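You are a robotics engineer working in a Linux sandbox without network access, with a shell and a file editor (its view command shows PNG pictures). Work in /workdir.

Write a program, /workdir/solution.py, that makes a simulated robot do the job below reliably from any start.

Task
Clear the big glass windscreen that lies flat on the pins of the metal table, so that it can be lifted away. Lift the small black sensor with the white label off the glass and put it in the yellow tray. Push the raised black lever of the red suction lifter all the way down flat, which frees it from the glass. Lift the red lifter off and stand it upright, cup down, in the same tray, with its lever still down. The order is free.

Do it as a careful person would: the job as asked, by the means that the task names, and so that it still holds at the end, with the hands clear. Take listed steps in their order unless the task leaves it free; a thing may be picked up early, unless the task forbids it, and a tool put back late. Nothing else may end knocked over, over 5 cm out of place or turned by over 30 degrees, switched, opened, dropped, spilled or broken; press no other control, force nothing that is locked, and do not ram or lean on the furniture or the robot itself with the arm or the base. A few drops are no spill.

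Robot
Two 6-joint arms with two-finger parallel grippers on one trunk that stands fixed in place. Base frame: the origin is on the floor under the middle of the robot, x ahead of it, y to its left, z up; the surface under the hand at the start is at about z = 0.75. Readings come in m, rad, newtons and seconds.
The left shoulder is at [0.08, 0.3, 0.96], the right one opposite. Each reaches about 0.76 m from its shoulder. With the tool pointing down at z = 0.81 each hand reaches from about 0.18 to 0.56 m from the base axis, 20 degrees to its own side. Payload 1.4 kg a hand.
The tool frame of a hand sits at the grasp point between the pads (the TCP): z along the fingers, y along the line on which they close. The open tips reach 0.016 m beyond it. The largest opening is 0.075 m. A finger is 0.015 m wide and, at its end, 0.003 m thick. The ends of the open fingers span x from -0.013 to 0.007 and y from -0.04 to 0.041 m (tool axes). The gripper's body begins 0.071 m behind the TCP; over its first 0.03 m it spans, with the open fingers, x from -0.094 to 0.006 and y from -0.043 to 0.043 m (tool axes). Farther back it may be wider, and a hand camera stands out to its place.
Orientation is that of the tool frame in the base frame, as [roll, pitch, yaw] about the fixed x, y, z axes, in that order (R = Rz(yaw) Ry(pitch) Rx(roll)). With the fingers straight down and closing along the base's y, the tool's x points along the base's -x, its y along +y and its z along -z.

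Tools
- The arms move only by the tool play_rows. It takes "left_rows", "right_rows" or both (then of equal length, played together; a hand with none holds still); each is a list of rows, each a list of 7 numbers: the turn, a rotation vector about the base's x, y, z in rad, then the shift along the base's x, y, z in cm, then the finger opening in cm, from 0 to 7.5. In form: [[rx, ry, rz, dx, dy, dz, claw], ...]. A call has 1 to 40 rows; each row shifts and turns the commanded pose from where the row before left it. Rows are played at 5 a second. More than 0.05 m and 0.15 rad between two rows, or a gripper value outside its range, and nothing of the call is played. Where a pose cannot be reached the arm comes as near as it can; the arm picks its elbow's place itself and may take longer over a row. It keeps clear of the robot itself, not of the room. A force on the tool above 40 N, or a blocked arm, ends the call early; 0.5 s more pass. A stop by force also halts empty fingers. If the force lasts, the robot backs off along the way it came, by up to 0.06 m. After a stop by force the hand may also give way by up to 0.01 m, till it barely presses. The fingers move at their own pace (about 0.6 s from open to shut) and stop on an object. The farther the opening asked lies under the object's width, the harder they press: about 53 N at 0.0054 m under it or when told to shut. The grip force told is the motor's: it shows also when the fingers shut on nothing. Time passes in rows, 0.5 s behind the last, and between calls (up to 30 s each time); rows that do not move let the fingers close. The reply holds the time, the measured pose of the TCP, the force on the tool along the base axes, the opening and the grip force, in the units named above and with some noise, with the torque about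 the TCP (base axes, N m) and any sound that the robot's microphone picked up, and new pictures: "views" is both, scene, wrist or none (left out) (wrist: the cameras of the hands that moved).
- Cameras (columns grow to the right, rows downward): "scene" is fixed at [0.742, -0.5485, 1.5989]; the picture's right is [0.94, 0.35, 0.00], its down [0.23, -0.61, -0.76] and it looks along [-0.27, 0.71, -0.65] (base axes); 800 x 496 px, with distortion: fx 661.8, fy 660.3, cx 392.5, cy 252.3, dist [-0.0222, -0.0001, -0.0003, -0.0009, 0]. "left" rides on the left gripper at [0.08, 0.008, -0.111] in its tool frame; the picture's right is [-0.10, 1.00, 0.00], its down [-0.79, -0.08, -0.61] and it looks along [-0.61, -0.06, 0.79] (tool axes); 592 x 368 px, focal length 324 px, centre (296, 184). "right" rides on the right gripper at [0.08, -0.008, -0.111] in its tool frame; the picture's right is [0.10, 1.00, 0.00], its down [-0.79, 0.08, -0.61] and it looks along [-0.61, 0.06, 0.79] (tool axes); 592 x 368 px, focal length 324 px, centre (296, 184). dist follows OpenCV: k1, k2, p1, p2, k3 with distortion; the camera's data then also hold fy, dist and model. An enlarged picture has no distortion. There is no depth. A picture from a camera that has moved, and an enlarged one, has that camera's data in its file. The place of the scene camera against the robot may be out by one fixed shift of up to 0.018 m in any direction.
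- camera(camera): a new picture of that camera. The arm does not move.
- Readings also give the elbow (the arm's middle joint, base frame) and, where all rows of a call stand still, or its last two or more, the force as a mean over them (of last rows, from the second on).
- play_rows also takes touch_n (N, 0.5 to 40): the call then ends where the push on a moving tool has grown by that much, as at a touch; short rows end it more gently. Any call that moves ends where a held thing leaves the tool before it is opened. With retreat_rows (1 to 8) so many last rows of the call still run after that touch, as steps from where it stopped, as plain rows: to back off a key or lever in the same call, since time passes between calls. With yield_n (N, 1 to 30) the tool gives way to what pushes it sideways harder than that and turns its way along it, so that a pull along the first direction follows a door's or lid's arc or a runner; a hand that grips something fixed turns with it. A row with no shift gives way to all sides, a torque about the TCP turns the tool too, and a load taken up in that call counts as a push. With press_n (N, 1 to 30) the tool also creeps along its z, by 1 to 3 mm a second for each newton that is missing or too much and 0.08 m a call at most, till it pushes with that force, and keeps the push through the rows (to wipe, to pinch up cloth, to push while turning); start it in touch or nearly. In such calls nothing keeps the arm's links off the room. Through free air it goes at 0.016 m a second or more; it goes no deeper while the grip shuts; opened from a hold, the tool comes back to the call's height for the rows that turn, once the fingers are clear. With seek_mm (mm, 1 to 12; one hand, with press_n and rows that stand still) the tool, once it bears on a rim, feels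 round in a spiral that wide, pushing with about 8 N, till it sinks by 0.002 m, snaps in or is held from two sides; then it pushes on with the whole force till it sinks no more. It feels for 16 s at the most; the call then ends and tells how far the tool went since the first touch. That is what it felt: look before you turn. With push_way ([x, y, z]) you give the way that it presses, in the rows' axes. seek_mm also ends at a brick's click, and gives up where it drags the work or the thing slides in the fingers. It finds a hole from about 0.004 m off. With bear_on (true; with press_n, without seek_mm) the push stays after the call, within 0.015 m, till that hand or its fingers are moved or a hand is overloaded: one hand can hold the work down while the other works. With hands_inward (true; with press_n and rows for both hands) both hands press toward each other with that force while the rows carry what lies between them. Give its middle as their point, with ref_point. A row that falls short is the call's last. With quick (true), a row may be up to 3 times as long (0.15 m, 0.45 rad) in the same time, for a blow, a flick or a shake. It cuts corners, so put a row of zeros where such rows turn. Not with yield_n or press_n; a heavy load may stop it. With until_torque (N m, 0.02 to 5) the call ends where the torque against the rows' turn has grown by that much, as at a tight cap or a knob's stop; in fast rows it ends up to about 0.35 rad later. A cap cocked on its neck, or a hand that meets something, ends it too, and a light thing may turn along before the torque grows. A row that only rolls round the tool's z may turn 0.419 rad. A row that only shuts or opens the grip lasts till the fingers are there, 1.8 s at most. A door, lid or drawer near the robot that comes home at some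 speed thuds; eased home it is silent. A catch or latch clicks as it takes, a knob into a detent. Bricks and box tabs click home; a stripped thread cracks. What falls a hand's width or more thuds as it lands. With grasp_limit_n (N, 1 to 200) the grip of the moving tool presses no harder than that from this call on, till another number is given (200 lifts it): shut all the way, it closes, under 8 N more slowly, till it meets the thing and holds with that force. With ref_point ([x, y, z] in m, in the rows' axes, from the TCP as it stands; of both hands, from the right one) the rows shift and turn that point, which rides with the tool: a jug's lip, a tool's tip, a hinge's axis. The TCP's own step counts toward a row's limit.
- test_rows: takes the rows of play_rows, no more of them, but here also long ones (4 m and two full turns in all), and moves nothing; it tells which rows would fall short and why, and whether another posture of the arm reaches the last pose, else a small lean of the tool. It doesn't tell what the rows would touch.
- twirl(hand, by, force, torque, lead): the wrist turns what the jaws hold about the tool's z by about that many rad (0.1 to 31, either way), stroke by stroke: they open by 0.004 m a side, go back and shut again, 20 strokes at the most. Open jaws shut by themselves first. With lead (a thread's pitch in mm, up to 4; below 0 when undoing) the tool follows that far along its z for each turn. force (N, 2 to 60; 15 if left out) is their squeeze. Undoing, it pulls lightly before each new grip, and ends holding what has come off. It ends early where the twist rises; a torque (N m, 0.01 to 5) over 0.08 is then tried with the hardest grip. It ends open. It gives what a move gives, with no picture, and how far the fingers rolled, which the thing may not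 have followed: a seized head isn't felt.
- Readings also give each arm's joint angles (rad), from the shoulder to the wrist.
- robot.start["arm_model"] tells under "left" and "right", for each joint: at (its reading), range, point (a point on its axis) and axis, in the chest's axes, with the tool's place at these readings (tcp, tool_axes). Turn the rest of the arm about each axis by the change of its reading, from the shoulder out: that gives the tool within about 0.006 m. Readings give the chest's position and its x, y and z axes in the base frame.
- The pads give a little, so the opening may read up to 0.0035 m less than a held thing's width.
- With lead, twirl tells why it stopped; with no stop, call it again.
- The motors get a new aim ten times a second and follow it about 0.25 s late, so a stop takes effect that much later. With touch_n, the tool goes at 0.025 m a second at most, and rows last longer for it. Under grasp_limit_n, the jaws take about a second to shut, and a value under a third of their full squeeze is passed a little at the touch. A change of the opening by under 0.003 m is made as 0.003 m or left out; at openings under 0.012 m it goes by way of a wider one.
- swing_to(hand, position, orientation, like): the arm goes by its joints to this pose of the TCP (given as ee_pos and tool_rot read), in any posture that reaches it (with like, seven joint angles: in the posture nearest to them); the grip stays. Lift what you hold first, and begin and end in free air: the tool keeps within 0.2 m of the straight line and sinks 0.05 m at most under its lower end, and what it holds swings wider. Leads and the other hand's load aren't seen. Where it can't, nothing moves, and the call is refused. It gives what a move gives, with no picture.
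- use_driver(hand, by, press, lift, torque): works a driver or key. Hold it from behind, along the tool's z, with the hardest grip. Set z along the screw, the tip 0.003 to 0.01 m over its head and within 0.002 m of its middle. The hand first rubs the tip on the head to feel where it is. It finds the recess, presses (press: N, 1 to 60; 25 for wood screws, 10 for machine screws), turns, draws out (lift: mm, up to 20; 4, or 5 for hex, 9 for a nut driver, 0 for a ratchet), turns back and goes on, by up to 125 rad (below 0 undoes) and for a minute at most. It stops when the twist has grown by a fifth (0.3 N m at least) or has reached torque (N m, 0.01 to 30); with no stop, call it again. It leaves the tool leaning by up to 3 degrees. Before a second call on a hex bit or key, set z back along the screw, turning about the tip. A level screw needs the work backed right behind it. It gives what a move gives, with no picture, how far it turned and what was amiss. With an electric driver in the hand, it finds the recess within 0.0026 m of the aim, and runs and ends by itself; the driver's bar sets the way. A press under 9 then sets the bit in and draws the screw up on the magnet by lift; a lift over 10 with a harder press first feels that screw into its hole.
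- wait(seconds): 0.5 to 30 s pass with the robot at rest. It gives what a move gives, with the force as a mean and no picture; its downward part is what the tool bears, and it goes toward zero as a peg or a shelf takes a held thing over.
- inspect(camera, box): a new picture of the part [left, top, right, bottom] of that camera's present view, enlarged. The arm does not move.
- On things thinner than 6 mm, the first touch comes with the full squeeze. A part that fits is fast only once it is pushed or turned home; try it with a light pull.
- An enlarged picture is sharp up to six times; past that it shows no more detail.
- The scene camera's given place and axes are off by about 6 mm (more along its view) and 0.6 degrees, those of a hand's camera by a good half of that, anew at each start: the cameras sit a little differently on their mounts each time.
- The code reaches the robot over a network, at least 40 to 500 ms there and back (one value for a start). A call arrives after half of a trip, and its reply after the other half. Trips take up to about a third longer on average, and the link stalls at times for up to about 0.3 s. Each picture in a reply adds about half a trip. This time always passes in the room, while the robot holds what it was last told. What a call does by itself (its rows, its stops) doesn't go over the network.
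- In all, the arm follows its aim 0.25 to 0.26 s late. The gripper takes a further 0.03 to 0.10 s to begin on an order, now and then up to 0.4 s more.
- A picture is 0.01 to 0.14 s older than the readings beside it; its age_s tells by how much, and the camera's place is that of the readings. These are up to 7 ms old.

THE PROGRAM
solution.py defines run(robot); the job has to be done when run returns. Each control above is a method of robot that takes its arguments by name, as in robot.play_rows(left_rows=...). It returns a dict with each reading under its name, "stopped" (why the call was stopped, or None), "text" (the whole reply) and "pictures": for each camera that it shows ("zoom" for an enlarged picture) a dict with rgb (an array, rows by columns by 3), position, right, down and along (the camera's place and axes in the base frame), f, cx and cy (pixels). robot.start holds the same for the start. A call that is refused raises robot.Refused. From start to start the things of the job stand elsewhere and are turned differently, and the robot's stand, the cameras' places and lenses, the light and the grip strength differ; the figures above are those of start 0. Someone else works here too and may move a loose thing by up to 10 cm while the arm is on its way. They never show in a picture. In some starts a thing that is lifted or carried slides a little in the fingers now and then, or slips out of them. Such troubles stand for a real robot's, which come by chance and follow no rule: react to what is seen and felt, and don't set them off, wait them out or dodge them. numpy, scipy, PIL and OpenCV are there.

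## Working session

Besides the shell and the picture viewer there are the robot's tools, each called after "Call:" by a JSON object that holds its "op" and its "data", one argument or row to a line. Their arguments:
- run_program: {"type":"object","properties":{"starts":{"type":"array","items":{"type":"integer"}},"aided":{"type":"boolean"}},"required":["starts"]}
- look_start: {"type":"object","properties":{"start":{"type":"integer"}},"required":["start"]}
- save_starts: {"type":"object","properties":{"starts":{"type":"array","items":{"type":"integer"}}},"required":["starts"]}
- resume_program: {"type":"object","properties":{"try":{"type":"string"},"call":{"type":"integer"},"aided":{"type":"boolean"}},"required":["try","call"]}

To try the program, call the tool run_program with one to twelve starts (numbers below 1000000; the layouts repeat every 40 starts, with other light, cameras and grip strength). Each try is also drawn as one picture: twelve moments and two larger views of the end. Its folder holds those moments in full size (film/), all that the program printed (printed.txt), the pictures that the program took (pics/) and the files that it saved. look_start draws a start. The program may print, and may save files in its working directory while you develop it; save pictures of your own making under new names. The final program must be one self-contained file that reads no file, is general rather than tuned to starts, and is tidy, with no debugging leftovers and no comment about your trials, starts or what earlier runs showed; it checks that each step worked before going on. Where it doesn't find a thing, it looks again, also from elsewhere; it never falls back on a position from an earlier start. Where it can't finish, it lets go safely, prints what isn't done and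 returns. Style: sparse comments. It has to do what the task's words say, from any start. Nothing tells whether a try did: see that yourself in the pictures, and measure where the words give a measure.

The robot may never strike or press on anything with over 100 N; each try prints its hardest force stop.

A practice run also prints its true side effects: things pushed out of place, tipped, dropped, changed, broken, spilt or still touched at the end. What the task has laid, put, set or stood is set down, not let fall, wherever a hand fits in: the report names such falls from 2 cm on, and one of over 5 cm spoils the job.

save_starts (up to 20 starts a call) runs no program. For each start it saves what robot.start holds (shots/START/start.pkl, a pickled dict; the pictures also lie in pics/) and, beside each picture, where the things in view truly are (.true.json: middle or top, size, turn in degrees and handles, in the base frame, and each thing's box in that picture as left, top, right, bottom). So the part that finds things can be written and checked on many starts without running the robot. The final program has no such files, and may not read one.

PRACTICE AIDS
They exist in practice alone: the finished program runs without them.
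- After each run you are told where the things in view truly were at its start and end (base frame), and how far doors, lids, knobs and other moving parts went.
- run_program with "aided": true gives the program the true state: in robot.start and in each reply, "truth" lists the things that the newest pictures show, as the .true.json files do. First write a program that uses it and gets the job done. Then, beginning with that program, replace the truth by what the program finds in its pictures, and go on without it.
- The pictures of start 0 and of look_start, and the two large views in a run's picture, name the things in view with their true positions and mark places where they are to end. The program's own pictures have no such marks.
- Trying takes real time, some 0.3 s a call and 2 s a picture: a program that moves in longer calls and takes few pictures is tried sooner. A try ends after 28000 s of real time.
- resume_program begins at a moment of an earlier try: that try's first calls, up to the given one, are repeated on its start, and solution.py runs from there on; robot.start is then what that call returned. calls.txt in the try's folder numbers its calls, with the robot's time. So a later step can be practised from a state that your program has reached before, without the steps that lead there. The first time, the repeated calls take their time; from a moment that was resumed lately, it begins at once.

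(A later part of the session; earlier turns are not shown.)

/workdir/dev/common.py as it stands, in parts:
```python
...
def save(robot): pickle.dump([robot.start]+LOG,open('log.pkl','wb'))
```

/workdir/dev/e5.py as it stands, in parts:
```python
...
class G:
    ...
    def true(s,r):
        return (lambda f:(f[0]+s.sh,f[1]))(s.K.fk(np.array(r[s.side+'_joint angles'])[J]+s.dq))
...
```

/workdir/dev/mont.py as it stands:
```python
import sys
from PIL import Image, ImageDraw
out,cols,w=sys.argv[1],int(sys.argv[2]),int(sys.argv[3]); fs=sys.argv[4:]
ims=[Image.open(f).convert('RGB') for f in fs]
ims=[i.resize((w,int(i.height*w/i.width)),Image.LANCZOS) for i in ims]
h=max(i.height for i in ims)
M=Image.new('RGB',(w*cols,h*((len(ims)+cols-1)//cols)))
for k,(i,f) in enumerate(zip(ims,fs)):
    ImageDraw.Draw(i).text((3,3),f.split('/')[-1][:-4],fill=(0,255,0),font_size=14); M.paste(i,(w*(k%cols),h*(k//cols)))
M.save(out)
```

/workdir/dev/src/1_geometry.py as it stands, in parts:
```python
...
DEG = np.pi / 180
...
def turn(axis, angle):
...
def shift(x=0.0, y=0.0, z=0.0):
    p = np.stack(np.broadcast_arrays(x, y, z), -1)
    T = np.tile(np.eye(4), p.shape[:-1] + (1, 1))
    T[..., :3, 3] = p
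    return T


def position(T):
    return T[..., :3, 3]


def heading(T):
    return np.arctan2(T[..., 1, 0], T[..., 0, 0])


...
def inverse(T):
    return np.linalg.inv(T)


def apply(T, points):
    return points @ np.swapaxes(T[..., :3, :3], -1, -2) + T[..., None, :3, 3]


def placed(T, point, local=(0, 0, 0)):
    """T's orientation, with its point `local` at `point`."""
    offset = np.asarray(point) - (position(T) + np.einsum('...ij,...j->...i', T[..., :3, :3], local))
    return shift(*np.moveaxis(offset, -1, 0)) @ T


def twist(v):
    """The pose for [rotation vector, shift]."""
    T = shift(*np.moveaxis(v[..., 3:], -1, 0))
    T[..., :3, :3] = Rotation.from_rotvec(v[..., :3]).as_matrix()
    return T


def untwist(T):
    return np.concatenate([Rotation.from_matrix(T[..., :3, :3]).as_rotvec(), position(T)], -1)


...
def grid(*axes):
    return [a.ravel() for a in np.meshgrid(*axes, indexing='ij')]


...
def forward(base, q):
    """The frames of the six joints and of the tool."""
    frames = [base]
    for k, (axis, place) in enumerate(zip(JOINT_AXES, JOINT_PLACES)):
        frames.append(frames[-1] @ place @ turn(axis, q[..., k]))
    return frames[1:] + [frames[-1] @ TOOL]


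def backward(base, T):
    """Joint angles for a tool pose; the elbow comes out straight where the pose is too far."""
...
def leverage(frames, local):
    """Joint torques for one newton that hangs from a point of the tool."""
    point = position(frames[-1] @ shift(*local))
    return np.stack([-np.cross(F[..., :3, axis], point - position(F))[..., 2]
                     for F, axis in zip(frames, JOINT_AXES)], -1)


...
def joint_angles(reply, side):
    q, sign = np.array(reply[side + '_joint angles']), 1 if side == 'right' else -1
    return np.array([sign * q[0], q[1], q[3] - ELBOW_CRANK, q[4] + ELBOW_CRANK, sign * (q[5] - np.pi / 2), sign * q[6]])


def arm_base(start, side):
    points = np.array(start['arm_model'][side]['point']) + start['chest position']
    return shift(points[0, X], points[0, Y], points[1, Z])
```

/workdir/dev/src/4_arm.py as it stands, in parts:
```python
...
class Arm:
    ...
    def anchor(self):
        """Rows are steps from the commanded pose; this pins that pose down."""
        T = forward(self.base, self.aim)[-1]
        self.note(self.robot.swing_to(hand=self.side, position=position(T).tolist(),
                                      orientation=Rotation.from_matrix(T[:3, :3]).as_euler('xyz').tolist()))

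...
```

```bash
cd /workdir; cat > dev/src/2_vision.py <<'EOF'


# ---------------------------------------------------------------- the things' shapes (origin: middle of the foot)

TABLE_TOP, TRAY_FLOOR = 0.75, 0.004
TRAY_HALF, TRAY_HEIGHT, TRAY_WALL = np.array([0.1, 0.08]), 0.035, 0.004
SENSOR_HALF, SENSOR_HEIGHT = np.array([0.023, 0.028]), 0.022
CUP_RADIUS, BAR_HEIGHT, BAR_RADIUS, BAR_HALF = 0.059, 0.0858, 0.0107, 0.0565
PIVOT_HEIGHT, LEVER_LENGTH, LEVER_RAISED = 0.0354, 0.072, 52 * DEG
LIFTER_SEAT, GLASS_SLOPE, GLASS_CURVE, GLASS_EDGE = 0.9568, 0.1, 0.13, -0.09


def ring(radius, z, n=32):
    a = np.arange(n) * 2 * np.pi / n
    return np.c_[radius * np.cos(a), radius * np.sin(a), np.full(n, z)]


def corners(middle, half):
    return np.transpose(grid(*[(-1, 1)] * 3)) * half + middle


LIFTER_RED = [np.vstack([ring(0.058, 0.0035), ring(0.0546, 0.013), ring(0.0346, 0.0198), ring(0.012, 0.026)]),
              np.vstack([ring(BAR_RADIUS, y, 20) for y in (-BAR_HALF, BAR_HALF)])[:, [0, 2, 1]] + [0, 0, BAR_HEIGHT],
              *(corners([0, y, 0.05], [0.0079, 0.0055, 0.036]) for y in (-0.0488, 0.0488))]
TRAY_YELLOW = [np.vstack([ring(0.009, 0, 16) + c
                          for c in corners([0, 0, TRAY_HEIGHT / 2], [*TRAY_HALF - 0.009, TRAY_HEIGHT / 2])])]


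def glass_height(y):
    """Along the glass, from where the lifter first stood."""
    y = np.maximum(y, -GLASS_SLOPE / GLASS_CURVE / 2)
    return LIFTER_SEAT - GLASS_SLOPE * y - GLASS_CURVE * y ** 2


def sensor_face(x, y):
    """Brightness of the sensor's top: a white label with a line of print, a blue dot, black round them."""
    label = np.clip(0.5 + np.minimum(0.0173 - np.abs(x), 0.011 - np.abs(y - 0.0105)) / 0.001, 0, 1)
    dot = np.clip(0.5 + (0.0067 - np.hypot(x, y + 0.0127)) / 0.001, 0, 1)
    return label + 0.35 * dot - 0.45 * ((np.abs(x) < 0.014) & (np.abs(y - 0.0105) < 0.0038))


# ---------------------------------------------------------------- pictures

def blur(image, sigma):
    return cv2.GaussianBlur(image.astype(np.float32), (0, 0), sigma)


def given_pose(picture):
    T = shift(*picture['position'])
    T[:3, :3] = Rotation.from_matrix(np.array([picture['right'], picture['down'], picture['along']]).T).as_matrix()
    return T


class View:
    """A picture, and its camera's pose as a function of the filter's state. Points are in camera axes."""

    def __init__(self, picture, pose):
        self.rgb, self.pose, self.f = np.asarray(picture['rgb']), pose, float(picture['f'])
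        self.size = np.array(self.rgb.shape[1::-1])
        self.K = np.array([[self.f, 0, picture['cx'] - 0.5], [0, picture.get('fy', self.f), picture['cy'] - 0.5], [0, 0, 1]])
        self.dist = np.array(picture.get('dist', np.zeros(5)), float)

    def flat(self, points):
        return self.f * points[..., :2] / np.maximum(points[..., 2:], 0.01)

    def unbent(self, pixels):
        return self.f * cv2.undistortPoints(pixels.reshape(-1, 1, 2).astype(float), self.K, self.dist).reshape(-1, 2)

    def pixels(self, points):
        x, y = np.moveaxis(np.clip(self.flat(points) / self.f, -1.5, 1.5), -1, 0)
        k1, k2, p1, p2, k3 = self.dist
        r = x * x + y * y
        gain = 1 + r * (k1 + r * (k2 + r * k3)) + 2 * (p1 * y + p2 * x)
        return np.stack([x * gain + p2 * r, y * gain + p1 * r], -1) * np.diag(self.K)[:2] + self.K[:2, 2]

    def sample(self, image, points):
        return cv2.remap(image, self.pixels(points).astype(np.float32), None, cv2.INTER_LINEAR)

    def cover(self, parts, T):
        image = np.zeros(self.rgb.shape[:2], np.uint8)
        for part in parts:
            cv2.fillConvexPoly(image, cv2.convexHull(self.pixels(apply(T, part)).round().astype(np.int32)), 1)
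        return image > 0


def edge_points(mask):
    fine = cv2.resize(blur(mask, 0.7), None, fx=3, fy=3) > 0.5
    contours = [c[:, 0] for c in cv2.findContours(fine.astype(np.uint8), cv2.RETR_LIST, cv2.CHAIN_APPROX_NONE)[0]]
    points = np.vstack([c for c in contours if len(c) > 60] + [np.zeros((0, 2))]) / 3 - 1 / 3
    return points[((points > 1) & (points < np.array(mask.shape[::-1]) - 2)).all(1)]


def outside(view, parts, T, points):
    """How far picture points lie outside the outline of convex parts."""
    distances = []
    for part in parts:
        flat = view.flat(apply(T, part))
        hull = flat[cv2.convexHull(flat.astype(np.float32), returnPoints=False).ravel()]
        normals = (np.roll(hull, -1, 0) - hull)[:, ::-1] * [1, -1]
        normals /= np.linalg.norm(normals, axis=1, keepdims=True) + 1e-12
        distances.append((points @ normals.T - (hull * normals).sum(1)).max(1))
    return np.min(distances, 0)


def fit_pose(residual, T, prior, scales):
    """Refines the pose T in camera axes. Returns it with the residuals and their Jacobian there."""
    for scale in scales:
        result = least_squares(lambda v: np.r_[residual(T @ twist(v), scale), prior(T @ twist(v))], np.zeros(6),
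                               x_scale=[0.03] * 3 + [0.002] * 3, max_nfev=15, xtol=1e-4, ftol=1e-4,
                               jac=lambda v: slopes(lambda P: np.r_[residual(P, scale), prior(P)], T, v))
        T = T @ twist(result.x)
    return T, residual(T, scales[-1]), slopes(lambda P: residual(P, scales[-1]), T, np.zeros(6))


def slopes(function, T, v):
    steps = np.diag([2e-3] * 3 + [1e-4] * 3)
    here = function(T @ twist(v))
    return np.stack([(function(P) - here) / step for P, step in zip(T @ twist(v + steps), np.diag(steps))], 1)


class Coloured:
    """A thing known by the outline of its coloured parts."""
    cell, yaws, two_way = 0.004, np.arange(0, 180, 10) * DEG, True

    def evidence(self, view):
        return np.where(self.mask(view), 1, np.where(view.rgb.max(2) < 70, 0, -0.6)).astype(np.float32)

    def match(self, plans, x, y):
        return sum(cv2.filter2D(plan, -1, kernel.astype(np.float32) / np.abs(kernel).sum())
                   for plan, kernel in zip(plans, self.kernels(x, y))) / len(plans)

    def fit(self, view, T, prior):
        near = view.cover(self.parts, T)
        _, labels = cv2.connectedComponents(self.mask(view, near).astype(np.uint8))
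        mask = self.whole(np.isin(labels, labels[near & (labels > 0)]))
        points = edge_points(mask)
        length = len(points) / 3
        if length < 40:
            return None
        points = view.unbent(points[::1 + len(points) // 300])
        grain = max(1.0, 0.0006 * view.f / T[2, 3])

        def residual(P, scale):
            d = outside(view, self.parts, P, points) / (scale * grain)
            return np.sign(d) * np.sqrt(np.log1p(d * d)) * np.sqrt(40 / len(d))

        T, left, jacobian = fit_pose(residual, T, prior, (12, 4, 1))
        d = outside(view, self.parts, T, points) / grain
        covered = view.cover(self.parts, T)
        filled = mask[covered].sum() / max(1, (covered & (self.evidence(view) != 0)).sum())
        outline = np.mean(np.abs(d) < 1.5) * length / (self.girth * view.f / T[2, 3])
        quality = min(outline, 0.6) / 0.6 * min(filled / 0.7, 1) * (1 - 2 * np.mean(d > 3))
        return quality, T, left, jacobian


class Lifter(Coloured):
    name, parts, girth, layers, radius = 'lifter', LIFTER_RED, 0.55, (0.012, BAR_HEIGHT), 0.085

    def mask(self, view, near=None):
        r, g, b = np.moveaxis(blur(view.rgb, 0.7), -1, 0)
        excess = r - np.maximum(g, b)
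        core = (excess > 0.42 * r) & (r > 50)
        if near is None or not (core & near).any():
            return core
        return (excess > 0.5 * np.median(excess[core & near])) & (excess > 0.3 * r)

    def whole(self, mask):
        return mask

    def kernels(self, x, y):
        r, along = np.hypot(x, y), np.abs(y) < BAR_HALF
        return [(r < 0.055) - 1.0 * ((r > 0.066) & (r < 0.084)),
                along * ((np.abs(x) < 0.01) - 0.4 * ((np.abs(x) > 0.016) & (np.abs(x) < 0.032)))]


class Tray(Coloured):
    name, parts, girth, layers, radius = 'tray', TRAY_YELLOW, 0.65, (TRAY_HEIGHT / 2,), 0.18

    def mask(self, view, near=None):
        r, g, b = np.moveaxis(blur(view.rgb, 0.7), -1, 0)
        core = (b < 0.5 * g) & (g > 0.55 * r) & (g < 0.98 * r) & (r > 40)
        if near is None or not (core & near).any():
            return core
        return core & (b < min(0.5, np.median((b / np.maximum(g, 1))[core & near]) + 0.25) * g)

    def whole(self, mask):
        return binary_fill_holes(mask)

    def kernels(self, x, y):
        beyond = np.maximum(np.abs(x) - TRAY_HALF[0], np.abs(y) - TRAY_HALF[1])
        return [(beyond < 0) - 1.0 * ((beyond > 0.012) & (beyond < 0.04))]


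class Sensor:
    """Known by the pattern on its top."""
    name, layers, radius = 'sensor', (SENSOR_HEIGHT,), 0.036
    cell, yaws, two_way = 0.002, np.arange(0, 360, 12) * DEG, False

    def evidence(self, view):
        return blur(view.rgb[..., 2], 0.6)

    def match(self, plans, x, y):
        face = blur(sensor_face(x, y), 0.7)
        top = ((np.abs(x) < SENSOR_HALF[0]) & (np.abs(y) < SENSOR_HALF[1])).astype(np.float32)
        top /= top.sum()
        face = top * (face - (top * face).sum()) / np.sqrt((top * face ** 2).sum() - (top * face).sum() ** 2)
        spread = cv2.filter2D(plans[0] ** 2, -1, top) - cv2.filter2D(plans[0], -1, top) ** 2
        return cv2.filter2D(plans[0], -1, face) / np.sqrt(np.maximum(spread, 0) + 50)

    def fit(self, view, T, prior):
        x, y = np.meshgrid(np.arange(-27, 28) * 0.001, np.arange(-32, 33) * 0.001)
        points, face = np.dstack([x, y, np.full_like(x, SENSOR_HEIGHT)]), sensor_face(x, y)
        inner = (np.abs(x) < 0.0205) & (np.abs(y) < 0.0255)
        pixel = 1000 * T[2, 3] / view.f
        image = blur(view.rgb[..., 2], max(0.5, 0.4 / pixel))

        def standard(values, sigma):
            values = (blur(values * inner, sigma) / (blur(inner, sigma) + 1e-6))[inner].astype(float)
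            return (values - values.mean()) / (values.std() + 1e-3)

        def residual(P, scale):
            seen = standard(view.sample(image, apply(P, points)), scale)
            return (seen - standard(face, np.hypot(scale, 0.8 * pixel))) * 14 / np.sqrt(inner.sum()) * min(3, 2 / pixel)

        T, left, jacobian = fit_pose(residual, T, prior, (3, 1))
        likeness = np.mean(standard(view.sample(image, apply(T, points)), 1.5) * standard(face, np.hypot(1.5, 0.8 * pixel)))
        return (likeness - 0.86) / 0.12, T, left, jacobian


LIFTER, TRAY, SENSOR = Lifter(), Tray(), Sensor()


def search(thing, view, camera, ground, count=3):
    """The likeliest places (x, y, yaw) of a thing; ground(x, y) is its support's height, or nan where it can't be."""
    x, y = np.meshgrid(np.arange(0.05, 1.05, thing.cell), np.arange(-0.9, 0.7, thing.cell))
    z = ground(x, y)
    rows, columns = np.isfinite(z).any(1), np.isfinite(z).any(0)
    x, y, z = (a[rows][:, columns] for a in (x, y, z))
    evidence, possible = thing.evidence(view), np.isfinite(z)
    z = np.where(possible, z, np.nanmean(z))
    plans = [view.sample(evidence, apply(inverse(camera), np.dstack([x, y, z + height]))) for height in thing.layers]
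    n = int(thing.radius / thing.cell)
    u, v = np.meshgrid(*[np.arange(-n, n + 1) * thing.cell] * 2)
    scores = np.array([thing.match(plans, u * np.cos(a) + v * np.sin(a), v * np.cos(a) - u * np.sin(a))
                       for a in thing.yaws])
    best, places = np.where(possible, scores.max(0), -1), []
    while len(places) < count and best.max() > (0.8 * places[0][0] if places else 0.1):
        i = np.unravel_index(best.argmax(), best.shape)
        places.append((best[i], x[i], y[i], thing.yaws[scores[:, i[0], i[1]].argmax()]))
        best[np.hypot(x - x[i], y - y[i]) < thing.radius / 2] = -1
    return [place[1:] for place in places]


def fingertips(rgb, side):
    """The pixels of the two open fingertips, from the best match of their outline."""
    outline = np.array([[-33, 38], [-17, 18], [-3.2, 0.6], [0, 0], [2.8, 0.8], [6.6, 18], [4.5, 48]])
    light = np.log(blur(rgb.mean(2), 0.8) + 12)
    gx, gy = cv2.Sobel(light, -1, 1, 0) / 8, cv2.Sobel(light, -1, 0, 1) / 8
    roll, tips = turn(Z, -0.1 if side == 'left' else 0.1)[:2, :2], []
    for mirror, column in ((1, 175), (-1, 347)):
        points, score = (outline * [mirror, 1]) @ roll.T, 0
        for a, b in zip(points, points[1:]):
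            length = np.linalg.norm(b - a)
            across = np.tanh(mirror * (gx * (b - a)[1] - gy * (b - a)[0]) / length / 0.1).astype(np.float32)
            for u, v in np.linspace(a, b, 20):
                score = score + np.clip(length, 7, 20) * cv2.getRectSubPix(across, (70, 70), (column + 34.5 + u, 149.5 + v))
        score = cv2.resize(score, None, fx=5, fy=5, interpolation=cv2.INTER_CUBIC)
        v, u = np.unravel_index(score.argmax(), score.shape)
        tips.append([column + (u - 2) / 5, 115 + (v - 2) / 5])
    return np.array(tips)
EOF
cat > dev/src/3_belief.py <<'EOF'


# ---------------------------------------------------------------- what is known of the robot and the things

SIDES = ('left', 'right')
HAND_WEIGHT, HAND_MIDDLE = 11.0, (-0.044, 0, -0.105)
FLEX = np.array([0, 0, 0, 0.014, 0.024, 0])
UNSEEN = np.array([0.5 * DEG, 0.5 * DEG, 0.4, 0.06, 0.06, 0.001])


class Belief:
    """A Kalman filter over the errors of the arms and cameras and the poses of the things."""

    def __init__(self, start):
        arm = np.r_[np.array([1, 1.2, 1.6, 4.5, 2.2, 2.6]) * DEG, [0.03] * 3, [0.45 * DEG] * 3, [0.0035] * 3]
        spreads = dict(left=arm, right=arm, scene=np.r_[[0.6 * DEG] * 3, [0.011] * 3],
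                       station=UNSEEN, lifter=UNSEEN, sensor=UNSEEN, tray=UNSEEN)
        ends = np.cumsum([len(s) for s in spreads.values()])
        self.part = {name: slice(end - len(s), end) for (name, s), end in zip(spreads.items(), ends)}
        self.x = np.zeros(ends[-1])
        self.P = np.diag(np.concatenate(list(spreads.values())) ** 2)
        self.anchor, self.base, self.mount, self.last_view = {}, {}, {}, {}
        for side in SIDES:
            q = self.last_view[side] = joint_angles(start, side)
            self.base[side] = arm_base(start, side)
            read = forward(self.base[side], q)[-1]
            self.mount[side] = inverse(read) @ given_pose(start['pictures'][side])
            self.absorb(lambda x: (position(self.frames(side, q, x=x)[-1]) - position(read)) / 0.005)
            self.absorb_fingertips(side, start)

    def droop(self, side, q, load):
        frames = forward(self.base[side], q)
        return FLEX * (HAND_WEIGHT * leverage(frames, HAND_MIDDLE) + load * leverage(frames, (0, 0, 0)))

    def frames(self, side, q, load=0.0, x=None):
        """Where the links truly are at the readings q."""
        error = (self.x if x is None else x)[..., self.part[side]]
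        base = shift(*np.moveaxis(error[..., 6:9], -1, 0)) @ self.base[side]
        return forward(base, q + error[..., :6] + self.droop(side, q, load))

    def readings(self, side, T, load=0.0):
        """The joint readings at which the tool truly has the pose T."""
        error = self.x[self.part[side]]
        q = backward(shift(*error[6:9]) @ self.base[side], T)
        too_far = q[..., 2:3] < 0.05
        return np.where(too_far, -9, q - error[:6] - self.droop(side, q - error[:6], load))

    def camera(self, side, x=None):
        """A hand's camera in its tool frame."""
        return self.mount[side] @ twist((self.x if x is None else x)[..., self.part[side]][..., 9:])

    def scene_view(self, picture):
        return View(picture, lambda x: given_pose(picture) @ twist(x[..., self.part['scene']]))

    def hand_view(self, side, picture, q, load):
        joints = np.arange(6) + self.part[side].start
        self.P[joints, joints] += (0.12 * DEG) ** 2 * min(1, np.abs(q - self.last_view[side]).max())
        self.last_view[side] = q
        return View(picture, lambda x: self.frames(side, q, load, x)[-1] @ self.camera(side, x))

    def pose(self, name, x=None):
        v = (self.x if x is None else x)[..., self.part[name]]
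        return placed(twist(v) @ self.anchor[name], position(self.anchor[name]) + v[..., 3:])

    def put(self, name, T, spread=UNSEEN):
        part = self.part[name]
        self.anchor[name], self.x[part] = T, 0
        self.P[part, :] = self.P[:, part] = 0
        self.P[part, part] = np.diag(spread ** 2)

    def copy(self, name, to):
        new, old = self.part[to], self.part[name]
        self.anchor[to], self.x[new] = self.anchor[name], self.x[old]
        self.P[new, :] = self.P[old, :]
        self.P[:, new] = self.P[:, old]

    def linear(self, function, x):
        values = function(np.vstack([x, x + 1e-5 * np.eye(len(x))]))
        return values[0], (values[1:] - values[0]).T / 1e-5

    def absorb(self, residual, gate=np.inf):
        """Takes in a measurement whose residuals have unit variance, unless it is too surprising."""
        x = self.x
        for _ in range(3):
            value, H = self.linear(residual, x)
            value = value + H @ (self.x - x)
            weight = inverse(H @ self.P @ H.T + np.eye(len(value)))
            x = self.x - self.P @ H.T @ weight @ value
        if value @ weight @ value > gate:
            return False
        self.x, self.P = x, self.P - self.P @ H.T @ weight @ H @ self.P
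        return True

    def absorb_fingertips(self, side, reply):
        view, half = View(reply['pictures'][side], None), reply[side + '_gripper_width'] / 2 + 0.0015
        tips, seen = np.array([[0.0055, -half, 0.0155], [0.0055, half, 0.0155]]), fingertips(view.rgb, side)
        self.absorb(lambda x: (view.pixels(apply(inverse(self.camera(side, x)), tips)) - seen).reshape(len(x), 4), 25)

    # ------------------------------------------------------------ supports

    def station(self):
        """The frame of the fixture: under the lifter's first place, x leading across the glass."""
        T = self.pose('station')
        return shift(*position(T)[:2]) @ turn(Z, heading(T))

    def ground(self, support, x, y):
        if 'station' not in self.anchor:
            return np.where(np.hypot(x, y) > 0.35, LIFTER_SEAT, np.nan)
        across, along, _ = np.moveaxis(apply(inverse(self.station()), np.stack([x, y, 0 * x], -1)), -1, 0)
        if support == 'glass':
            return np.where((across > GLASS_EDGE - 0.02) & (across < 0.3) & (np.abs(along + 0.1) < 0.45),
                            glass_height(along), np.nan)
        top = TABLE_TOP + (TRAY_FLOOR if support == 'tray' else 0)
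        return np.where((across > -0.48) & (across < 0) & (np.abs(along) < 0.5), top, np.nan)

    def resting(self, support, x, y, yaw):
        if support != 'glass':
            return shift(x, y, TABLE_TOP + (TRAY_FLOOR if support == 'tray' else 0)) @ turn(Z, yaw)
        station = self.station() if 'station' in self.anchor else shift(x, y) @ turn(Z, yaw)
        across, along, _ = position(inverse(station) @ shift(x, y))
        slope = (glass_height(along + 0.001) - glass_height(along)) / 0.001
        return station @ shift(across, along, glass_height(along)) @ turn(X, slope) @ turn(Z, yaw - heading(station))

    # ------------------------------------------------------------ sightings

    def fit(self, thing, view, T):
        """Fits the thing in the view, starting from its resting pose T."""
        def relative(x):
            return untwist(inverse(view.pose(x)) @ T @ inverse(seen))

        seen = inverse(view.pose(self.x)) @ T
        _, H = self.linear(lambda x: untwist(inverse(seen) @ inverse(view.pose(x)) @ T), self.x)
        weights = inverse(np.linalg.cholesky(H @ self.P @ H.T + np.diag((UNSEEN * [2, 2, 1, 1, 1, 3]) ** 2)))
        return thing.fit(view, seen, lambda P: weights @ untwist(inverse(seen) @ P)) if seen[2, 3] > 0.03 else None

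    def find(self, thing, view, support):
        """The best fit of the thing in the view: where it was last, else anywhere on the support."""
        known = thing.name in self.anchor
        fits = [self.fit(thing, view, self.pose(thing.name))] if known else []
        if not any(fit and fit[0] > 0.8 for fit in fits):
            for x, y, yaw in search(thing, view, view.pose(self.x), lambda x, y: self.ground(support, x, y)):
                if thing.two_way:
                    expected = heading(self.pose(thing.name)) if known else np.arctan2(y, x)
                    yaw += np.pi * np.round((expected - yaw) / np.pi)
                fits.append(self.fit(thing, view, self.resting(support, x, y, yaw)))
        return max(filter(None, fits), key=lambda fit: fit[0], default=(-1,))

    def sight(self, thing, view, support):
        """Looks for the thing in the view and takes in where it is. Returns whether it was seen."""
        quality, *fit = self.find(thing, view, support)
        if quality < 0.5:
            return False
        seen, left, jacobian = fit
        Q, U = np.linalg.qr(jacobian)
        floor = np.diag(np.r_[[0.3 * DEG] * 3, [0.0005 + 0.002 * seen[2, 3]] * 3] ** 2)
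        whiten = inverse(np.linalg.cholesky(np.eye(6) + U @ floor @ U.T))

        def residual(x):
            return (untwist(inverse(view.pose(x) @ seen) @ self.pose(thing.name, x)) @ U.T + Q.T @ left) @ whiten.T

        if thing.name not in self.anchor or not self.absorb(residual, gate=30):
            T = view.pose(self.x) @ seen
            self.put(thing.name, self.resting(support, *position(T)[:2], heading(T)))
            self.absorb(residual)
        return True
EOF
python3 - <<'EOF'
import re
s=open('/workdir/dev/src/3_belief.py').read()
s=s.replace('''        def relative(x):
            return untwist(inverse(view.pose(x)) @ T @ inverse(seen))

''','')
open('/workdir/dev/src/3_belief.py','w').write(s)
EOF
cat > dev/lib.py <<'EOF'
import glob,pickle,json,sys,time
for f in sorted(glob.glob('/workdir/dev/src/[1-4]*.py')): exec(compile(open(f).read(),f,'exec'))
np.set_printoptions(precision=1,suppress=True,linewidth=200)
from PIL import Image
STARTS=[s for s in range(40) if s!=7]
def load(s):
    d=pickle.load(open(f'/workdir/shots/{s}/start.pkl','rb')); T=[]
    for c in ('left','right','scene'): T+=json.load(open(f'/workdir/shots/{s}/pics/000_{c}.true.json'))['things']
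    return d,true_poses(T)
def true_poses(things):
    T={}
    for x in things: T[x['name']]={**T.get(x['name'],{}),**x}
    o={}
    if 'suction lifter' in T:
        t=T['suction lifter']; R=turn(Z,(t['yaw']+90)*DEG)@turn(X,-5.8*DEG if t['centre'][2]>0.9 else 0); o['lifter']=placed(R,t['centre'],(0,0,0.0485))
    if 'kit tray' in T:
        t=T['kit tray']; o['tray']=shift(*t.get('centre',t.get('top'))[:2],0.75)@turn(Z,t['yaw']*DEG)
    if 'rain sensor' in T:
        t=T['rain sensor']; a=heading(o['lifter']) if 'lifter' in o else 0
        o['sensor']=placed(turn(Z,a)@turn(X,-t['tilt']*DEG)@turn(Z,t['yaw']*DEG-a),t['centre'],(0,0,0.011))
    return o
def perr(A,B,two=True):
    a=(heading(A)-heading(B))/DEG; m=180 if two else 360
    return np.r_[1000*(position(A)-position(B)),(a+m/2)%m-m/2]
SENSOR_BOX=[corners([0,0,0.011],[.023,.028,.011])]
def overlay(view,b,names=('lifter','tray','sensor')):
    im=view.rgb.copy()
    for n,parts in(('lifter',LIFTER_RED),('tray',TRAY_YELLOW),('sensor',SENSOR_BOX)):
        if n in b.anchor and n in names:
            for p in parts:
                c=apply(inverse(view.pose(b.x))@b.pose(n),p)
                if c[:,2].min()>0.01: cv2.polylines(im,[(cv2.convexHull(view.pixels(c).astype(np.float32))*16).astype(np.int32)],True,(0,255,0),1,cv2.LINE_AA,4)
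    return im
EOF
cat > dev/v1.py <<'EOF'
exec(open('dev/lib.py').read())
find=Belief.find; Qs=[]
def f2(s,*a):
    r=find(s,*a); Qs.append(r[0]); return r
Belief.find=f2
for s in map(int,sys.argv[1:]) if sys.argv[1:] else STARTS:
    d,T=load(s); t0=time.time(); b=Belief(d); v=b.scene_view(d['pictures']['scene']); o=f'{s:2d} '
    for th,sup in((LIFTER,'glass'),(TRAY,'table'),(SENSOR,'glass')):
        ok=b.sight(th,v,sup)
        if th is LIFTER:
            if not ok: o+='no lifter %.2f'%Qs[-1]; break
            b.copy('lifter','station')
        o+=f'| {th.name[0]} {Qs[-1]:.2f} '+(str(perr(b.pose(th.name),T[th.name],th.two_way).round().astype(int)) if ok and th.name in T else 'MISS')
    print(o,'%.1fs'%(time.time()-t0),(1000*b.x[12:15]).round(),(1000*b.x[27:30]).round()); Image.fromarray(overlay(v,b)).save(f'/tmp/ov_{s:02d}.png')
EOF
python3 dev/v1.py
```

```text
 0 | l 1.00 [6 8 0 0]| t 1.00 [-3 19  0  0]| s 1.04 [ 5 11  0  0] 0.9s [-0. -2. -5.] [0. 1. 9.]
 1 | l 1.00 [ -5 -20   0   0]| t 0.98 [-11 -23   0  -1]| s 1.04 [ -6 -28   0   0] 1.0s [ 1.  1. -1.] [-2. -2. -1.]
 2 | l 1.00 [  3 -14   0   0]| t 1.00 [ -2 -13   0   0]| s 0.99 [  9 -24   0   0] 0.9s [ 0.  3. -2.] [-1. -1. -1.]
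 3 | l 1.00 [-16 -10   0   0]| t 1.00 [-29 -17   0  -1]| s 0.82 [-25 -31   0   0] 1.3s [-1. -0.  7.] [ 3. -0.  0.]
 4 | l 1.00 [ -6 -25   0   0]| t 1.00 [-23 -26   0   0]| s 0.96 [-20 -49   0   2] 1.3s [-2.  1. -6.] [ 2.  1. -0.]
 5 | l 1.00 [12 29  0  0]| t 1.00 [16 36  0  0]| s 0.95 [24 35  0 -2] 0.8s [ 0. -3. -7.] [-2. -3. -2.]
 6 | l 1.00 [-12  16   0  -1]| t 1.00 [-28  44   0   0]| s 1.06 [-16  25   0   0] 0.9s [-2. -1. -2.] [-3. -2. -1.]
 8 | l 1.00 [-18  14   0  -2]| t 0.14 MISS| s 0.89 [-21  14   0   0] 1.0s [ 3. -2.  2.] [1. 1. 1.]
 9 | l 1.00 [ 10 -13   0  -2]| t 1.00 [ -4 -31   0   0]| s 0.91 [  6 -34   1  -1] 0.9s [ 4. -3. -1.] [-1. -1. -6.]
10 | l 1.00 [ 1 -4  0  2]| t 1.00 [-18 -24   0   1]| s 1.01 [  1 -18   0   1] 1.1s [ 1. -1.  0.] [ 1. -1. -2.]
11 | l 1.00 [15  8  0  1]| t 0.46 MISS| s 1.03 [21 13 -1  0] 1.0s [ 1. -3.  4.] [ 2. -0. -3.]
12 | l 1.00 [12 -9  0  0]| t 0.64 [ 20 -45   0 -90]| s 0.91 [ 24 -19   0   1] 0.9s [ 2. -1. -4.] [-0. -5.  3.]
13 | l 1.00 [ 6 -1  0  0]| t 0.31 MISS| s 0.95 [8 2 0 0] 0.9s [-3.  0.  1.] [-3.  2. -6.]
14 | l 1.00 [  4 -16   0  -1]| t 1.00 [  2 -23   0   0]| s 0.88 [  9 -30   0   0] 0.9s [ 0. -3.  7.] [-3. -1. -1.]
15 | l 1.00 [-11  22   0   1]| t 1.00 [-11  32   0   0]| s 1.05 [ 0 25  0  1] 0.9s [ 2. -3.  0.] [ 2.  1. -4.]
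16 | l 1.00 [5 4 0 0]| t 1.00 [ 0 17  0  0]| s 0.98 [13 13  0 -1] 0.8s [-3. -0.  4.] [-3.  1. -0.]
17 | l 1.00 [ 0 -6  0  0]| t 1.00 [-24 -20   0   0]| s 0.97 [-15 -31   0   0] 1.1s [-1.  0. -2.] [-0. -1. -1.]
18 | l 0.95 [30  4  0  0]| t 1.00 [ 39 -17   0   0]| s 1.03 [ 51 -20   0   0] 0.8s [-1. -1.  3.] [-3.  4. -3.]
19 | l 1.00 [8 5 0 0]| t 0.22 MISS| s 1.05 [11  2  0 -1] 0.8s [0. 1. 3.] [-3. -1. -5.]
20 | l 1.00 [ -6 -26   0   0]| t 0.17 MISS| s 0.99 [ -3 -30   1  -1] 0.8s [0. 1. 3.] [-2.  2.  6.]
21 | l 1.00 [2 5 0 0]| t 0.90 [-1 13  0 -1]| s 1.06 [ 6 12  0  0] 0.8s [-0.  1. -0.] [2. 0. 4.]
22 | l 1.00 [-18 -11   0   1]| t 1.00 [-31 -33   0   0]| s 1.00 [-25 -27   0   1] 0.8s [1. 3. 4.] [ 1. -2.  6.]
23 | l 1.00 [  8 -20   0  -1]| t 1.00 [ -1 -40   0  -1]| s 0.82 [ 11 -49   0  -1] 0.8s [ 0. -1. -1.] [ 1. -0. -4.]
24 | l 1.00 [-9 -5  0  0]| t 1.00 [-25  -8   0   0]| s 1.01 [-17 -17   1   0] 1.2s [-1. -3. -1.] [-4.  1.  0.]
25 | l 1.00 [ 2  4  0 -1]| t 1.00 [ 5 37  0 -1]| s 1.01 [ 5 21  0 -1] 0.8s [ 2. -5. -2.] [-2.  0.  4.]
26 | l 1.00 [-3 10  0  1]| t 0.14 MISS| s 1.01 [-1 10  0  0] 0.8s [-1.  3. -1.] [0. 3. 8.]
27 | l 1.00 [-11   3   0   0]| t 1.00 [-10  24   0   0]| s 0.96 [ 1 17  0 -1] 0.9s [-1. -0. -0.] [ 2. -2.  3.]
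28 | l 1.00 [ 0 16  0  1]| t 0.67 [-10  20   0  -1]| s 1.01 [ 0 21  0  0] 0.9s [ 2.  0. -5.] [ 1. -1. -4.]
29 | l 1.00 [ 7 14  0  0]| t 1.00 [-6 28  0  0]| s 1.06 [ 6 20 -1  0] 0.9s [3. 2. 3.] [ 2.  3. -1.]
30 | l 1.00 [13 20  0  0]| t 0.33 MISS| s 1.07 [11 18  0 -1] 0.9s [-0.  1. -1.] [-1. -1. -6.]
31 | l 1.00 [  7 -13   0  -1]| t 1.00 [ -8 -26   0   0]| s 1.02 [  3 -24   0   0] 0.9s [-1.  5.  1.] [ 2.  2. 10.]
32 | l 1.00 [-10  11   0   1]| t 1.00 [-14  16   0   0]| s 1.07 [-8 13  0  1] 0.9s [3. 4. 3.] [-3. -3. -2.]
33 | l 1.00 [ 3 -1  0  0]| t 1.00 [ 4 15  0 -1]| s 0.90 [14 15  0  2] 0.9s [1. 0. 3.] [ 2. -0. -2.]
34 | l 1.00 [ 4 16  0  0]| t 1.00 [-7 27  0  0]| s 0.99 [ 6 25  0  0] 0.9s [4. 0. 2.] [-0. -0. -3.]
35 | l 1.00 [14 19  0  0]| t 1.00 [21 44  0  0]| s 1.04 [18 23 -1  0] 1.2s [ 1. -2. -6.] [-3.  1.  0.]
36 | l 1.00 [  3 -17   0   0]| t 0.97 [ -3 -15   0   0]| s 1.06 [  8 -13   0  -1] 0.9s [-1. -2.  6.] [-3. -1.  6.]
37 | l 1.00 [4 4 0 0]| t 1.00 [ -4 -14   0   0]| s 0.97 [  9 -16   0   1] 0.9s [1. 1. 2.] [-0. -0.  1.]
38 | l 1.00 [-1 -6  0 -1]| t 1.00 [ -9 -20   0   0]| s 1.07 [ -1 -23   0   0] 0.9s [ 1. -3. -1.] [ 1. -0.  0.]
39 | l 1.00 [9 2 0 0]| t 1.00 [-1 16  0  0]| s 1.05 [12  7 -1  0] 0.9s [ 1. -4.  3.] [-2. -1.  4.]
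```

```bash
cd /workdir; sed -i 's/\[0.6 \* DEG\] \* 3, \[0.011\] \* 3/[0.6 * DEG] * 3, [0.014] * 3/' dev/src/3_belief.py; cat > dev/v2.py <<'EOF'
exec(open('dev/lib.py').read())
find=Belief.find; Qs=[]
def f2(s,*a):
    r=find(s,*a); Qs.append(r[0]); return r
Belief.find=f2
run=sys.argv[1]; L=pickle.load(open(f'runs/{run}/log.pkl','rb')); d=L[0]; _,T=load(int(run.split('start')[1])%40)
b=Belief(d); v=b.scene_view(d['pictures']['scene'])
b.sight(LIFTER,v,'glass'); b.copy('lifter','station'); b.sight(TRAY,v,'table'); b.sight(SENSOR,v,'glass')
k=0
for r in L[1:]:
  for side in SIDES:
    if side not in r.get('pictures',{}): continue
    k+=1; q=joint_angles(r,side); v=b.hand_view(side,r['pictures'][side],q,0); o=f'{k:2d} {side[0]} '; t0=time.time()
    for th,sup in((LIFTER,'glass'),(TRAY,'table'),(SENSOR,'glass')):
        c=apply(inverse(v.pose(b.x))@b.pose(th.name),np.array([[0,0,0.02]])); u=v.pixels(c)[0]
        if c[0,2]<0.03 or (u<-40).any() or (u>v.size+40).any(): o+='| '+' '*26; continue
        before=position(inverse(b.frames(side,q)[-1])@b.pose(th.name)); ok=b.sight(th,v,sup); after=position(inverse(b.frames(side,q)[-1])@b.pose(th.name))
        o+=f'| {th.name[0]} {Qs[-1]:5.2f} '+('d%3.0f '%(1000*np.linalg.norm(after-before))+'%-14s'%str(perr(b.pose(th.name),T[th.name],th.two_way).round().astype(int)[[0,1,3]]) if ok else 'MISS'+' '*15)
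    print(o,'%.1fs'%(time.time()-t0),b.x[b.part[side]][:6]/DEG); Image.fromarray(overlay(v,b)).save(f'/tmp/w_{k:02d}.png')
for s in SIDES: print(b.x[b.part[s]][6:9]*1000,b.x[b.part[s]][9:12]/DEG,b.x[b.part[s]][12:]*1000)
EOF
python3 dev/v2.py 006_start0
```

```text
 1 l | l  1.00 d 38 [2 0 0]       | t  0.53 d 33 [-15 -30  90] | s -0.15 MISS                0.8s [ 0.2  0.5  0.6  4.7 -0.1 -0.3]
 2 l | l  1.00 d  6 [4 0 0]       |                           | s  0.87 d  3 [ 7 -2  0]     0.1s [-0.5  0.7 -0.1  5.1 -1.4 -0.3]
 3 l | l  1.00 d  0 [ 4 -1  0]    |                           | s  0.22 MISS                0.7s [-0.5  0.7 -0.3  5.2 -1.4 -0.3]
 4 l | l  1.00 d  1 [3 0 0]       | t  0.46 MISS               | s  0.32 MISS                0.8s [-0.5  0.6 -0.5  5.5 -1.3 -0.2]
 5 l | l  1.00 d  1 [3 0 0]       |                           | s  0.07 MISS                0.6s [-0.4  0.5 -0.4  5.5 -1.3 -0.2]
 6 l | l  1.00 d  1 [ 2 -1  0]    |                           | s  0.90 d  2 [ 6 -2  0]     0.1s [-0.4  0.3 -0.7  5.9 -1.4 -0.3]
 7 l | l  1.00 d  2 [2 0 0]       | t  0.53 d  2 [-15 -29  90] | s  0.03 MISS                0.8s [-0.4  0.6 -0.8  5.9 -1.4 -0.5]
 8 l | l  1.00 d  5 [0 0 0]       |                           | s -0.02 MISS                0.6s [-0.3  0.9 -2.1  7.1 -1.4 -0.4]
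 9 l | l  1.00 d  4 [-1  1  0]    |                           | s  0.85 d  1 [ 3 -2  0]     0.1s [-0.3  0.8 -2.6  7.4 -1.1 -0.3]
10 l | l  1.00 d  3 [0 0 0]       |                           | s  0.86 d  3 [ 5 -3  0]     0.1s [-0.6  1.3 -2.7  7.  -1.1 -0.2]
11 l | l  1.00 d  2 [ 0 -1  0]    |                           | s  0.94 d  1 [ 5 -3  0]     0.1s [-0.5  1.3 -2.6  6.9 -1.2 -0.3]
12 l | l  1.00 d  3 [ 0 -1  0]    | t  0.52 d  1 [-17 -30  90] | s  0.02 MISS                0.7s [-0.4  1.5 -2.5  6.9 -1.3 -0.5]
13 l | l  1.00 d  3 [ 1 -1  0]    | t  0.52 d  1 [-16 -29  90] | s  0.11 MISS                0.7s [-0.3  1.3 -2.   6.4 -1.3 -0.5]
14 l | l  1.00 d  2 [ 1 -1  0]    | t  0.39 MISS               | s -0.16 MISS                0.7s [-0.3  1.3 -1.6  6.2 -1.2 -0.4]
15 l | l  0.47 MISS               | t  1.00 d 33 [ 2 -2  0]    |                            0.4s [-0.3  1.3 -1.7  6.3 -1.4 -0.4]
16 l |                           | t  0.99 d  2 [ 2 -4  0]    |                            0.0s [-0.2  1.  -1.7  6.2 -1.3 -0.5]
17 l |                           | t  1.00 d  2 [ 3 -3  0]    |                            0.0s [-0.3  0.9 -1.6  6.4 -1.4 -0.6]
18 l | l -1.00 MISS               | t  1.00 d  2 [ 3 -3  0]    |                            0.1s [-0.4  0.8 -1.5  6.5 -1.4 -0.4]
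19 l | l -1.00 MISS               | t  1.00 d  1 [ 2 -3  0]    | s  0.03 MISS                0.6s [-0.4  0.8 -1.5  6.5 -1.3 -0.4]
20 l | l  0.23 MISS               | t  0.98 d  1 [ 2 -3  0]    |                            0.2s [-0.2  0.7 -1.5  6.5 -1.1 -0.3]
21 l | l  0.06 MISS               | t  1.00 d  1 [ 1 -3  0]    | s  0.23 MISS                0.7s [-0.3  1.  -1.6  6.6 -1.3 -0.1]
22 l |                           | t  1.00 d  2 [ 1 -3  0]    |                            0.0s [-0.2  0.9 -1.7  6.6 -1.1 -0.1]
23 r | l  1.00 d 34 [-1 -1  0]    |                           | s  0.19 MISS                0.6s [ 0.2 -0.1 -0.1 -3.2 -0.8 -0.3]
24 r | l  1.00 d  4 [ 0 -1  0]    |                           |                            0.1s [ 0.1 -0.3 -0.2 -3.4 -0.3  0. ]
25 r | l  1.00 d  2 [0 0 0]       |                           | s -0.05 MISS                0.6s [-0.2  0.1 -0.6 -3.5 -0.5 -0.2]
26 r | l  1.00 d  4 [1 1 0]       |                           |                            0.1s [ 0.   0.9 -0.6 -4.2 -0.6 -0.3]
27 r | l  1.00 d  2 [1 1 0]       |                           | s  0.85 d  1 [ 6 -1  0]     0.1s [ 0.2  0.9 -0.6 -4.1 -0.4 -0.3]
28 r | l  1.00 d  0 [1 1 0]       |                           | s  0.03 MISS                0.6s [ 0.2  1.  -0.6 -4.  -0.5 -0.2]
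29 r | l  1.00 d  2 [1 1 0]       |                           | s  0.81 d  1 [ 7 -2  0]     0.1s [ 0.   0.9 -0.8 -3.7 -0.4 -0.3]
30 r | l  1.00 d  0 [1 1 0]       |                           | s  0.75 d  1 [ 8 -1  0]     0.6s [-0.1  1.  -0.8 -3.8 -0.4 -0.4]
31 r | l  1.00 d  2 [2 1 0]       |                           |                            0.1s [-0.   0.9 -0.8 -3.8 -0.5 -0.4]
32 r | l  1.00 d  1 [2 1 0]       | t  0.63 d  7 [ 0 -2  0]    |                            0.2s [-0.   0.8 -0.6 -3.8 -0.4 -0.6]
33 r | l  0.94 d  2 [2 0 0]       |                           |                            0.1s [ 0.   0.7 -0.7 -3.7 -0.5 -0.6]
34 r | l  1.00 d  3 [ 2 -1  0]    |                           | s  0.86 d  0 [ 8 -3  0]     0.1s [-0.2  0.6 -0.5 -3.5 -0.5 -0.5]
35 r | l  1.00 d  4 [ 2 -1  0]    |                           | s -0.79 MISS                0.6s [ 0.1  0.5 -0.6 -3.6 -0.4 -0.3]
36 r | l  1.00 d  1 [ 2 -1  0]    |                           | s  0.79 d  1 [ 8 -3  0]     0.6s [ 0.1  0.3 -0.6 -3.5 -0.4 -0.3]
37 r |                           | t  1.00 d 10 [0 2 0]       |                            0.0s [ 0.6  0.3  0.4 -4.1 -0.1  0.2]
38 r |                           | t  1.00 d  2 [-1  1  0]    |                            0.0s [ 0.3  0.   0.4 -4.  -0.3  0.2]
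39 r | l  0.74 d  4 [1 0 0]       | t  1.00 d  2 [-1  1  0]    | s  0.43 MISS                1.0s [ 0.2 -0.1  0.4 -3.9 -0.5  0. ]
40 r |                           | t  0.99 d  2 [-1  1  0]    |                            0.0s [ 0.3 -0.1  0.7 -4.1 -0.5  0.1]
41 r |                           | t  1.00 d  2 [-1  1  0]    |                            0.0s [ 0.2 -0.1  0.7 -4.3 -0.5  0.2]
42 r | l -1.00 MISS               | t  1.00 d  2 [-1  2  0]    |                            0.1s [ 0.1  0.1  0.6 -4.4 -0.4  0.1]
43 r |                           | t  1.00 d  1 [-1  2  0]    |                            0.0s [ 0.1  0.   0.7 -4.5 -0.6  0.1]
44 r | l -1.00 MISS               | t  1.00 d  2 [-1  2  0]    |                            0.1s [ 0.2 -0.   0.6 -4.5 -0.6  0.1]
[18.8  4.7  1.4] [-0.1 -0.  -0.1] [-0.7 -2.4 -6.9]
[-16.7  -4.9   7. ] [ 0.3 -0.5 -0.1] [1.8 1.7 8.7]
```

```bash
cd /workdir; python3 dev/mont.py dev/m.png 4 440 /tmp/w_{01,03,04,05,08,09,13,23,25,27,28,30,34,35,36,39}.png
```

```text
(no output)
```

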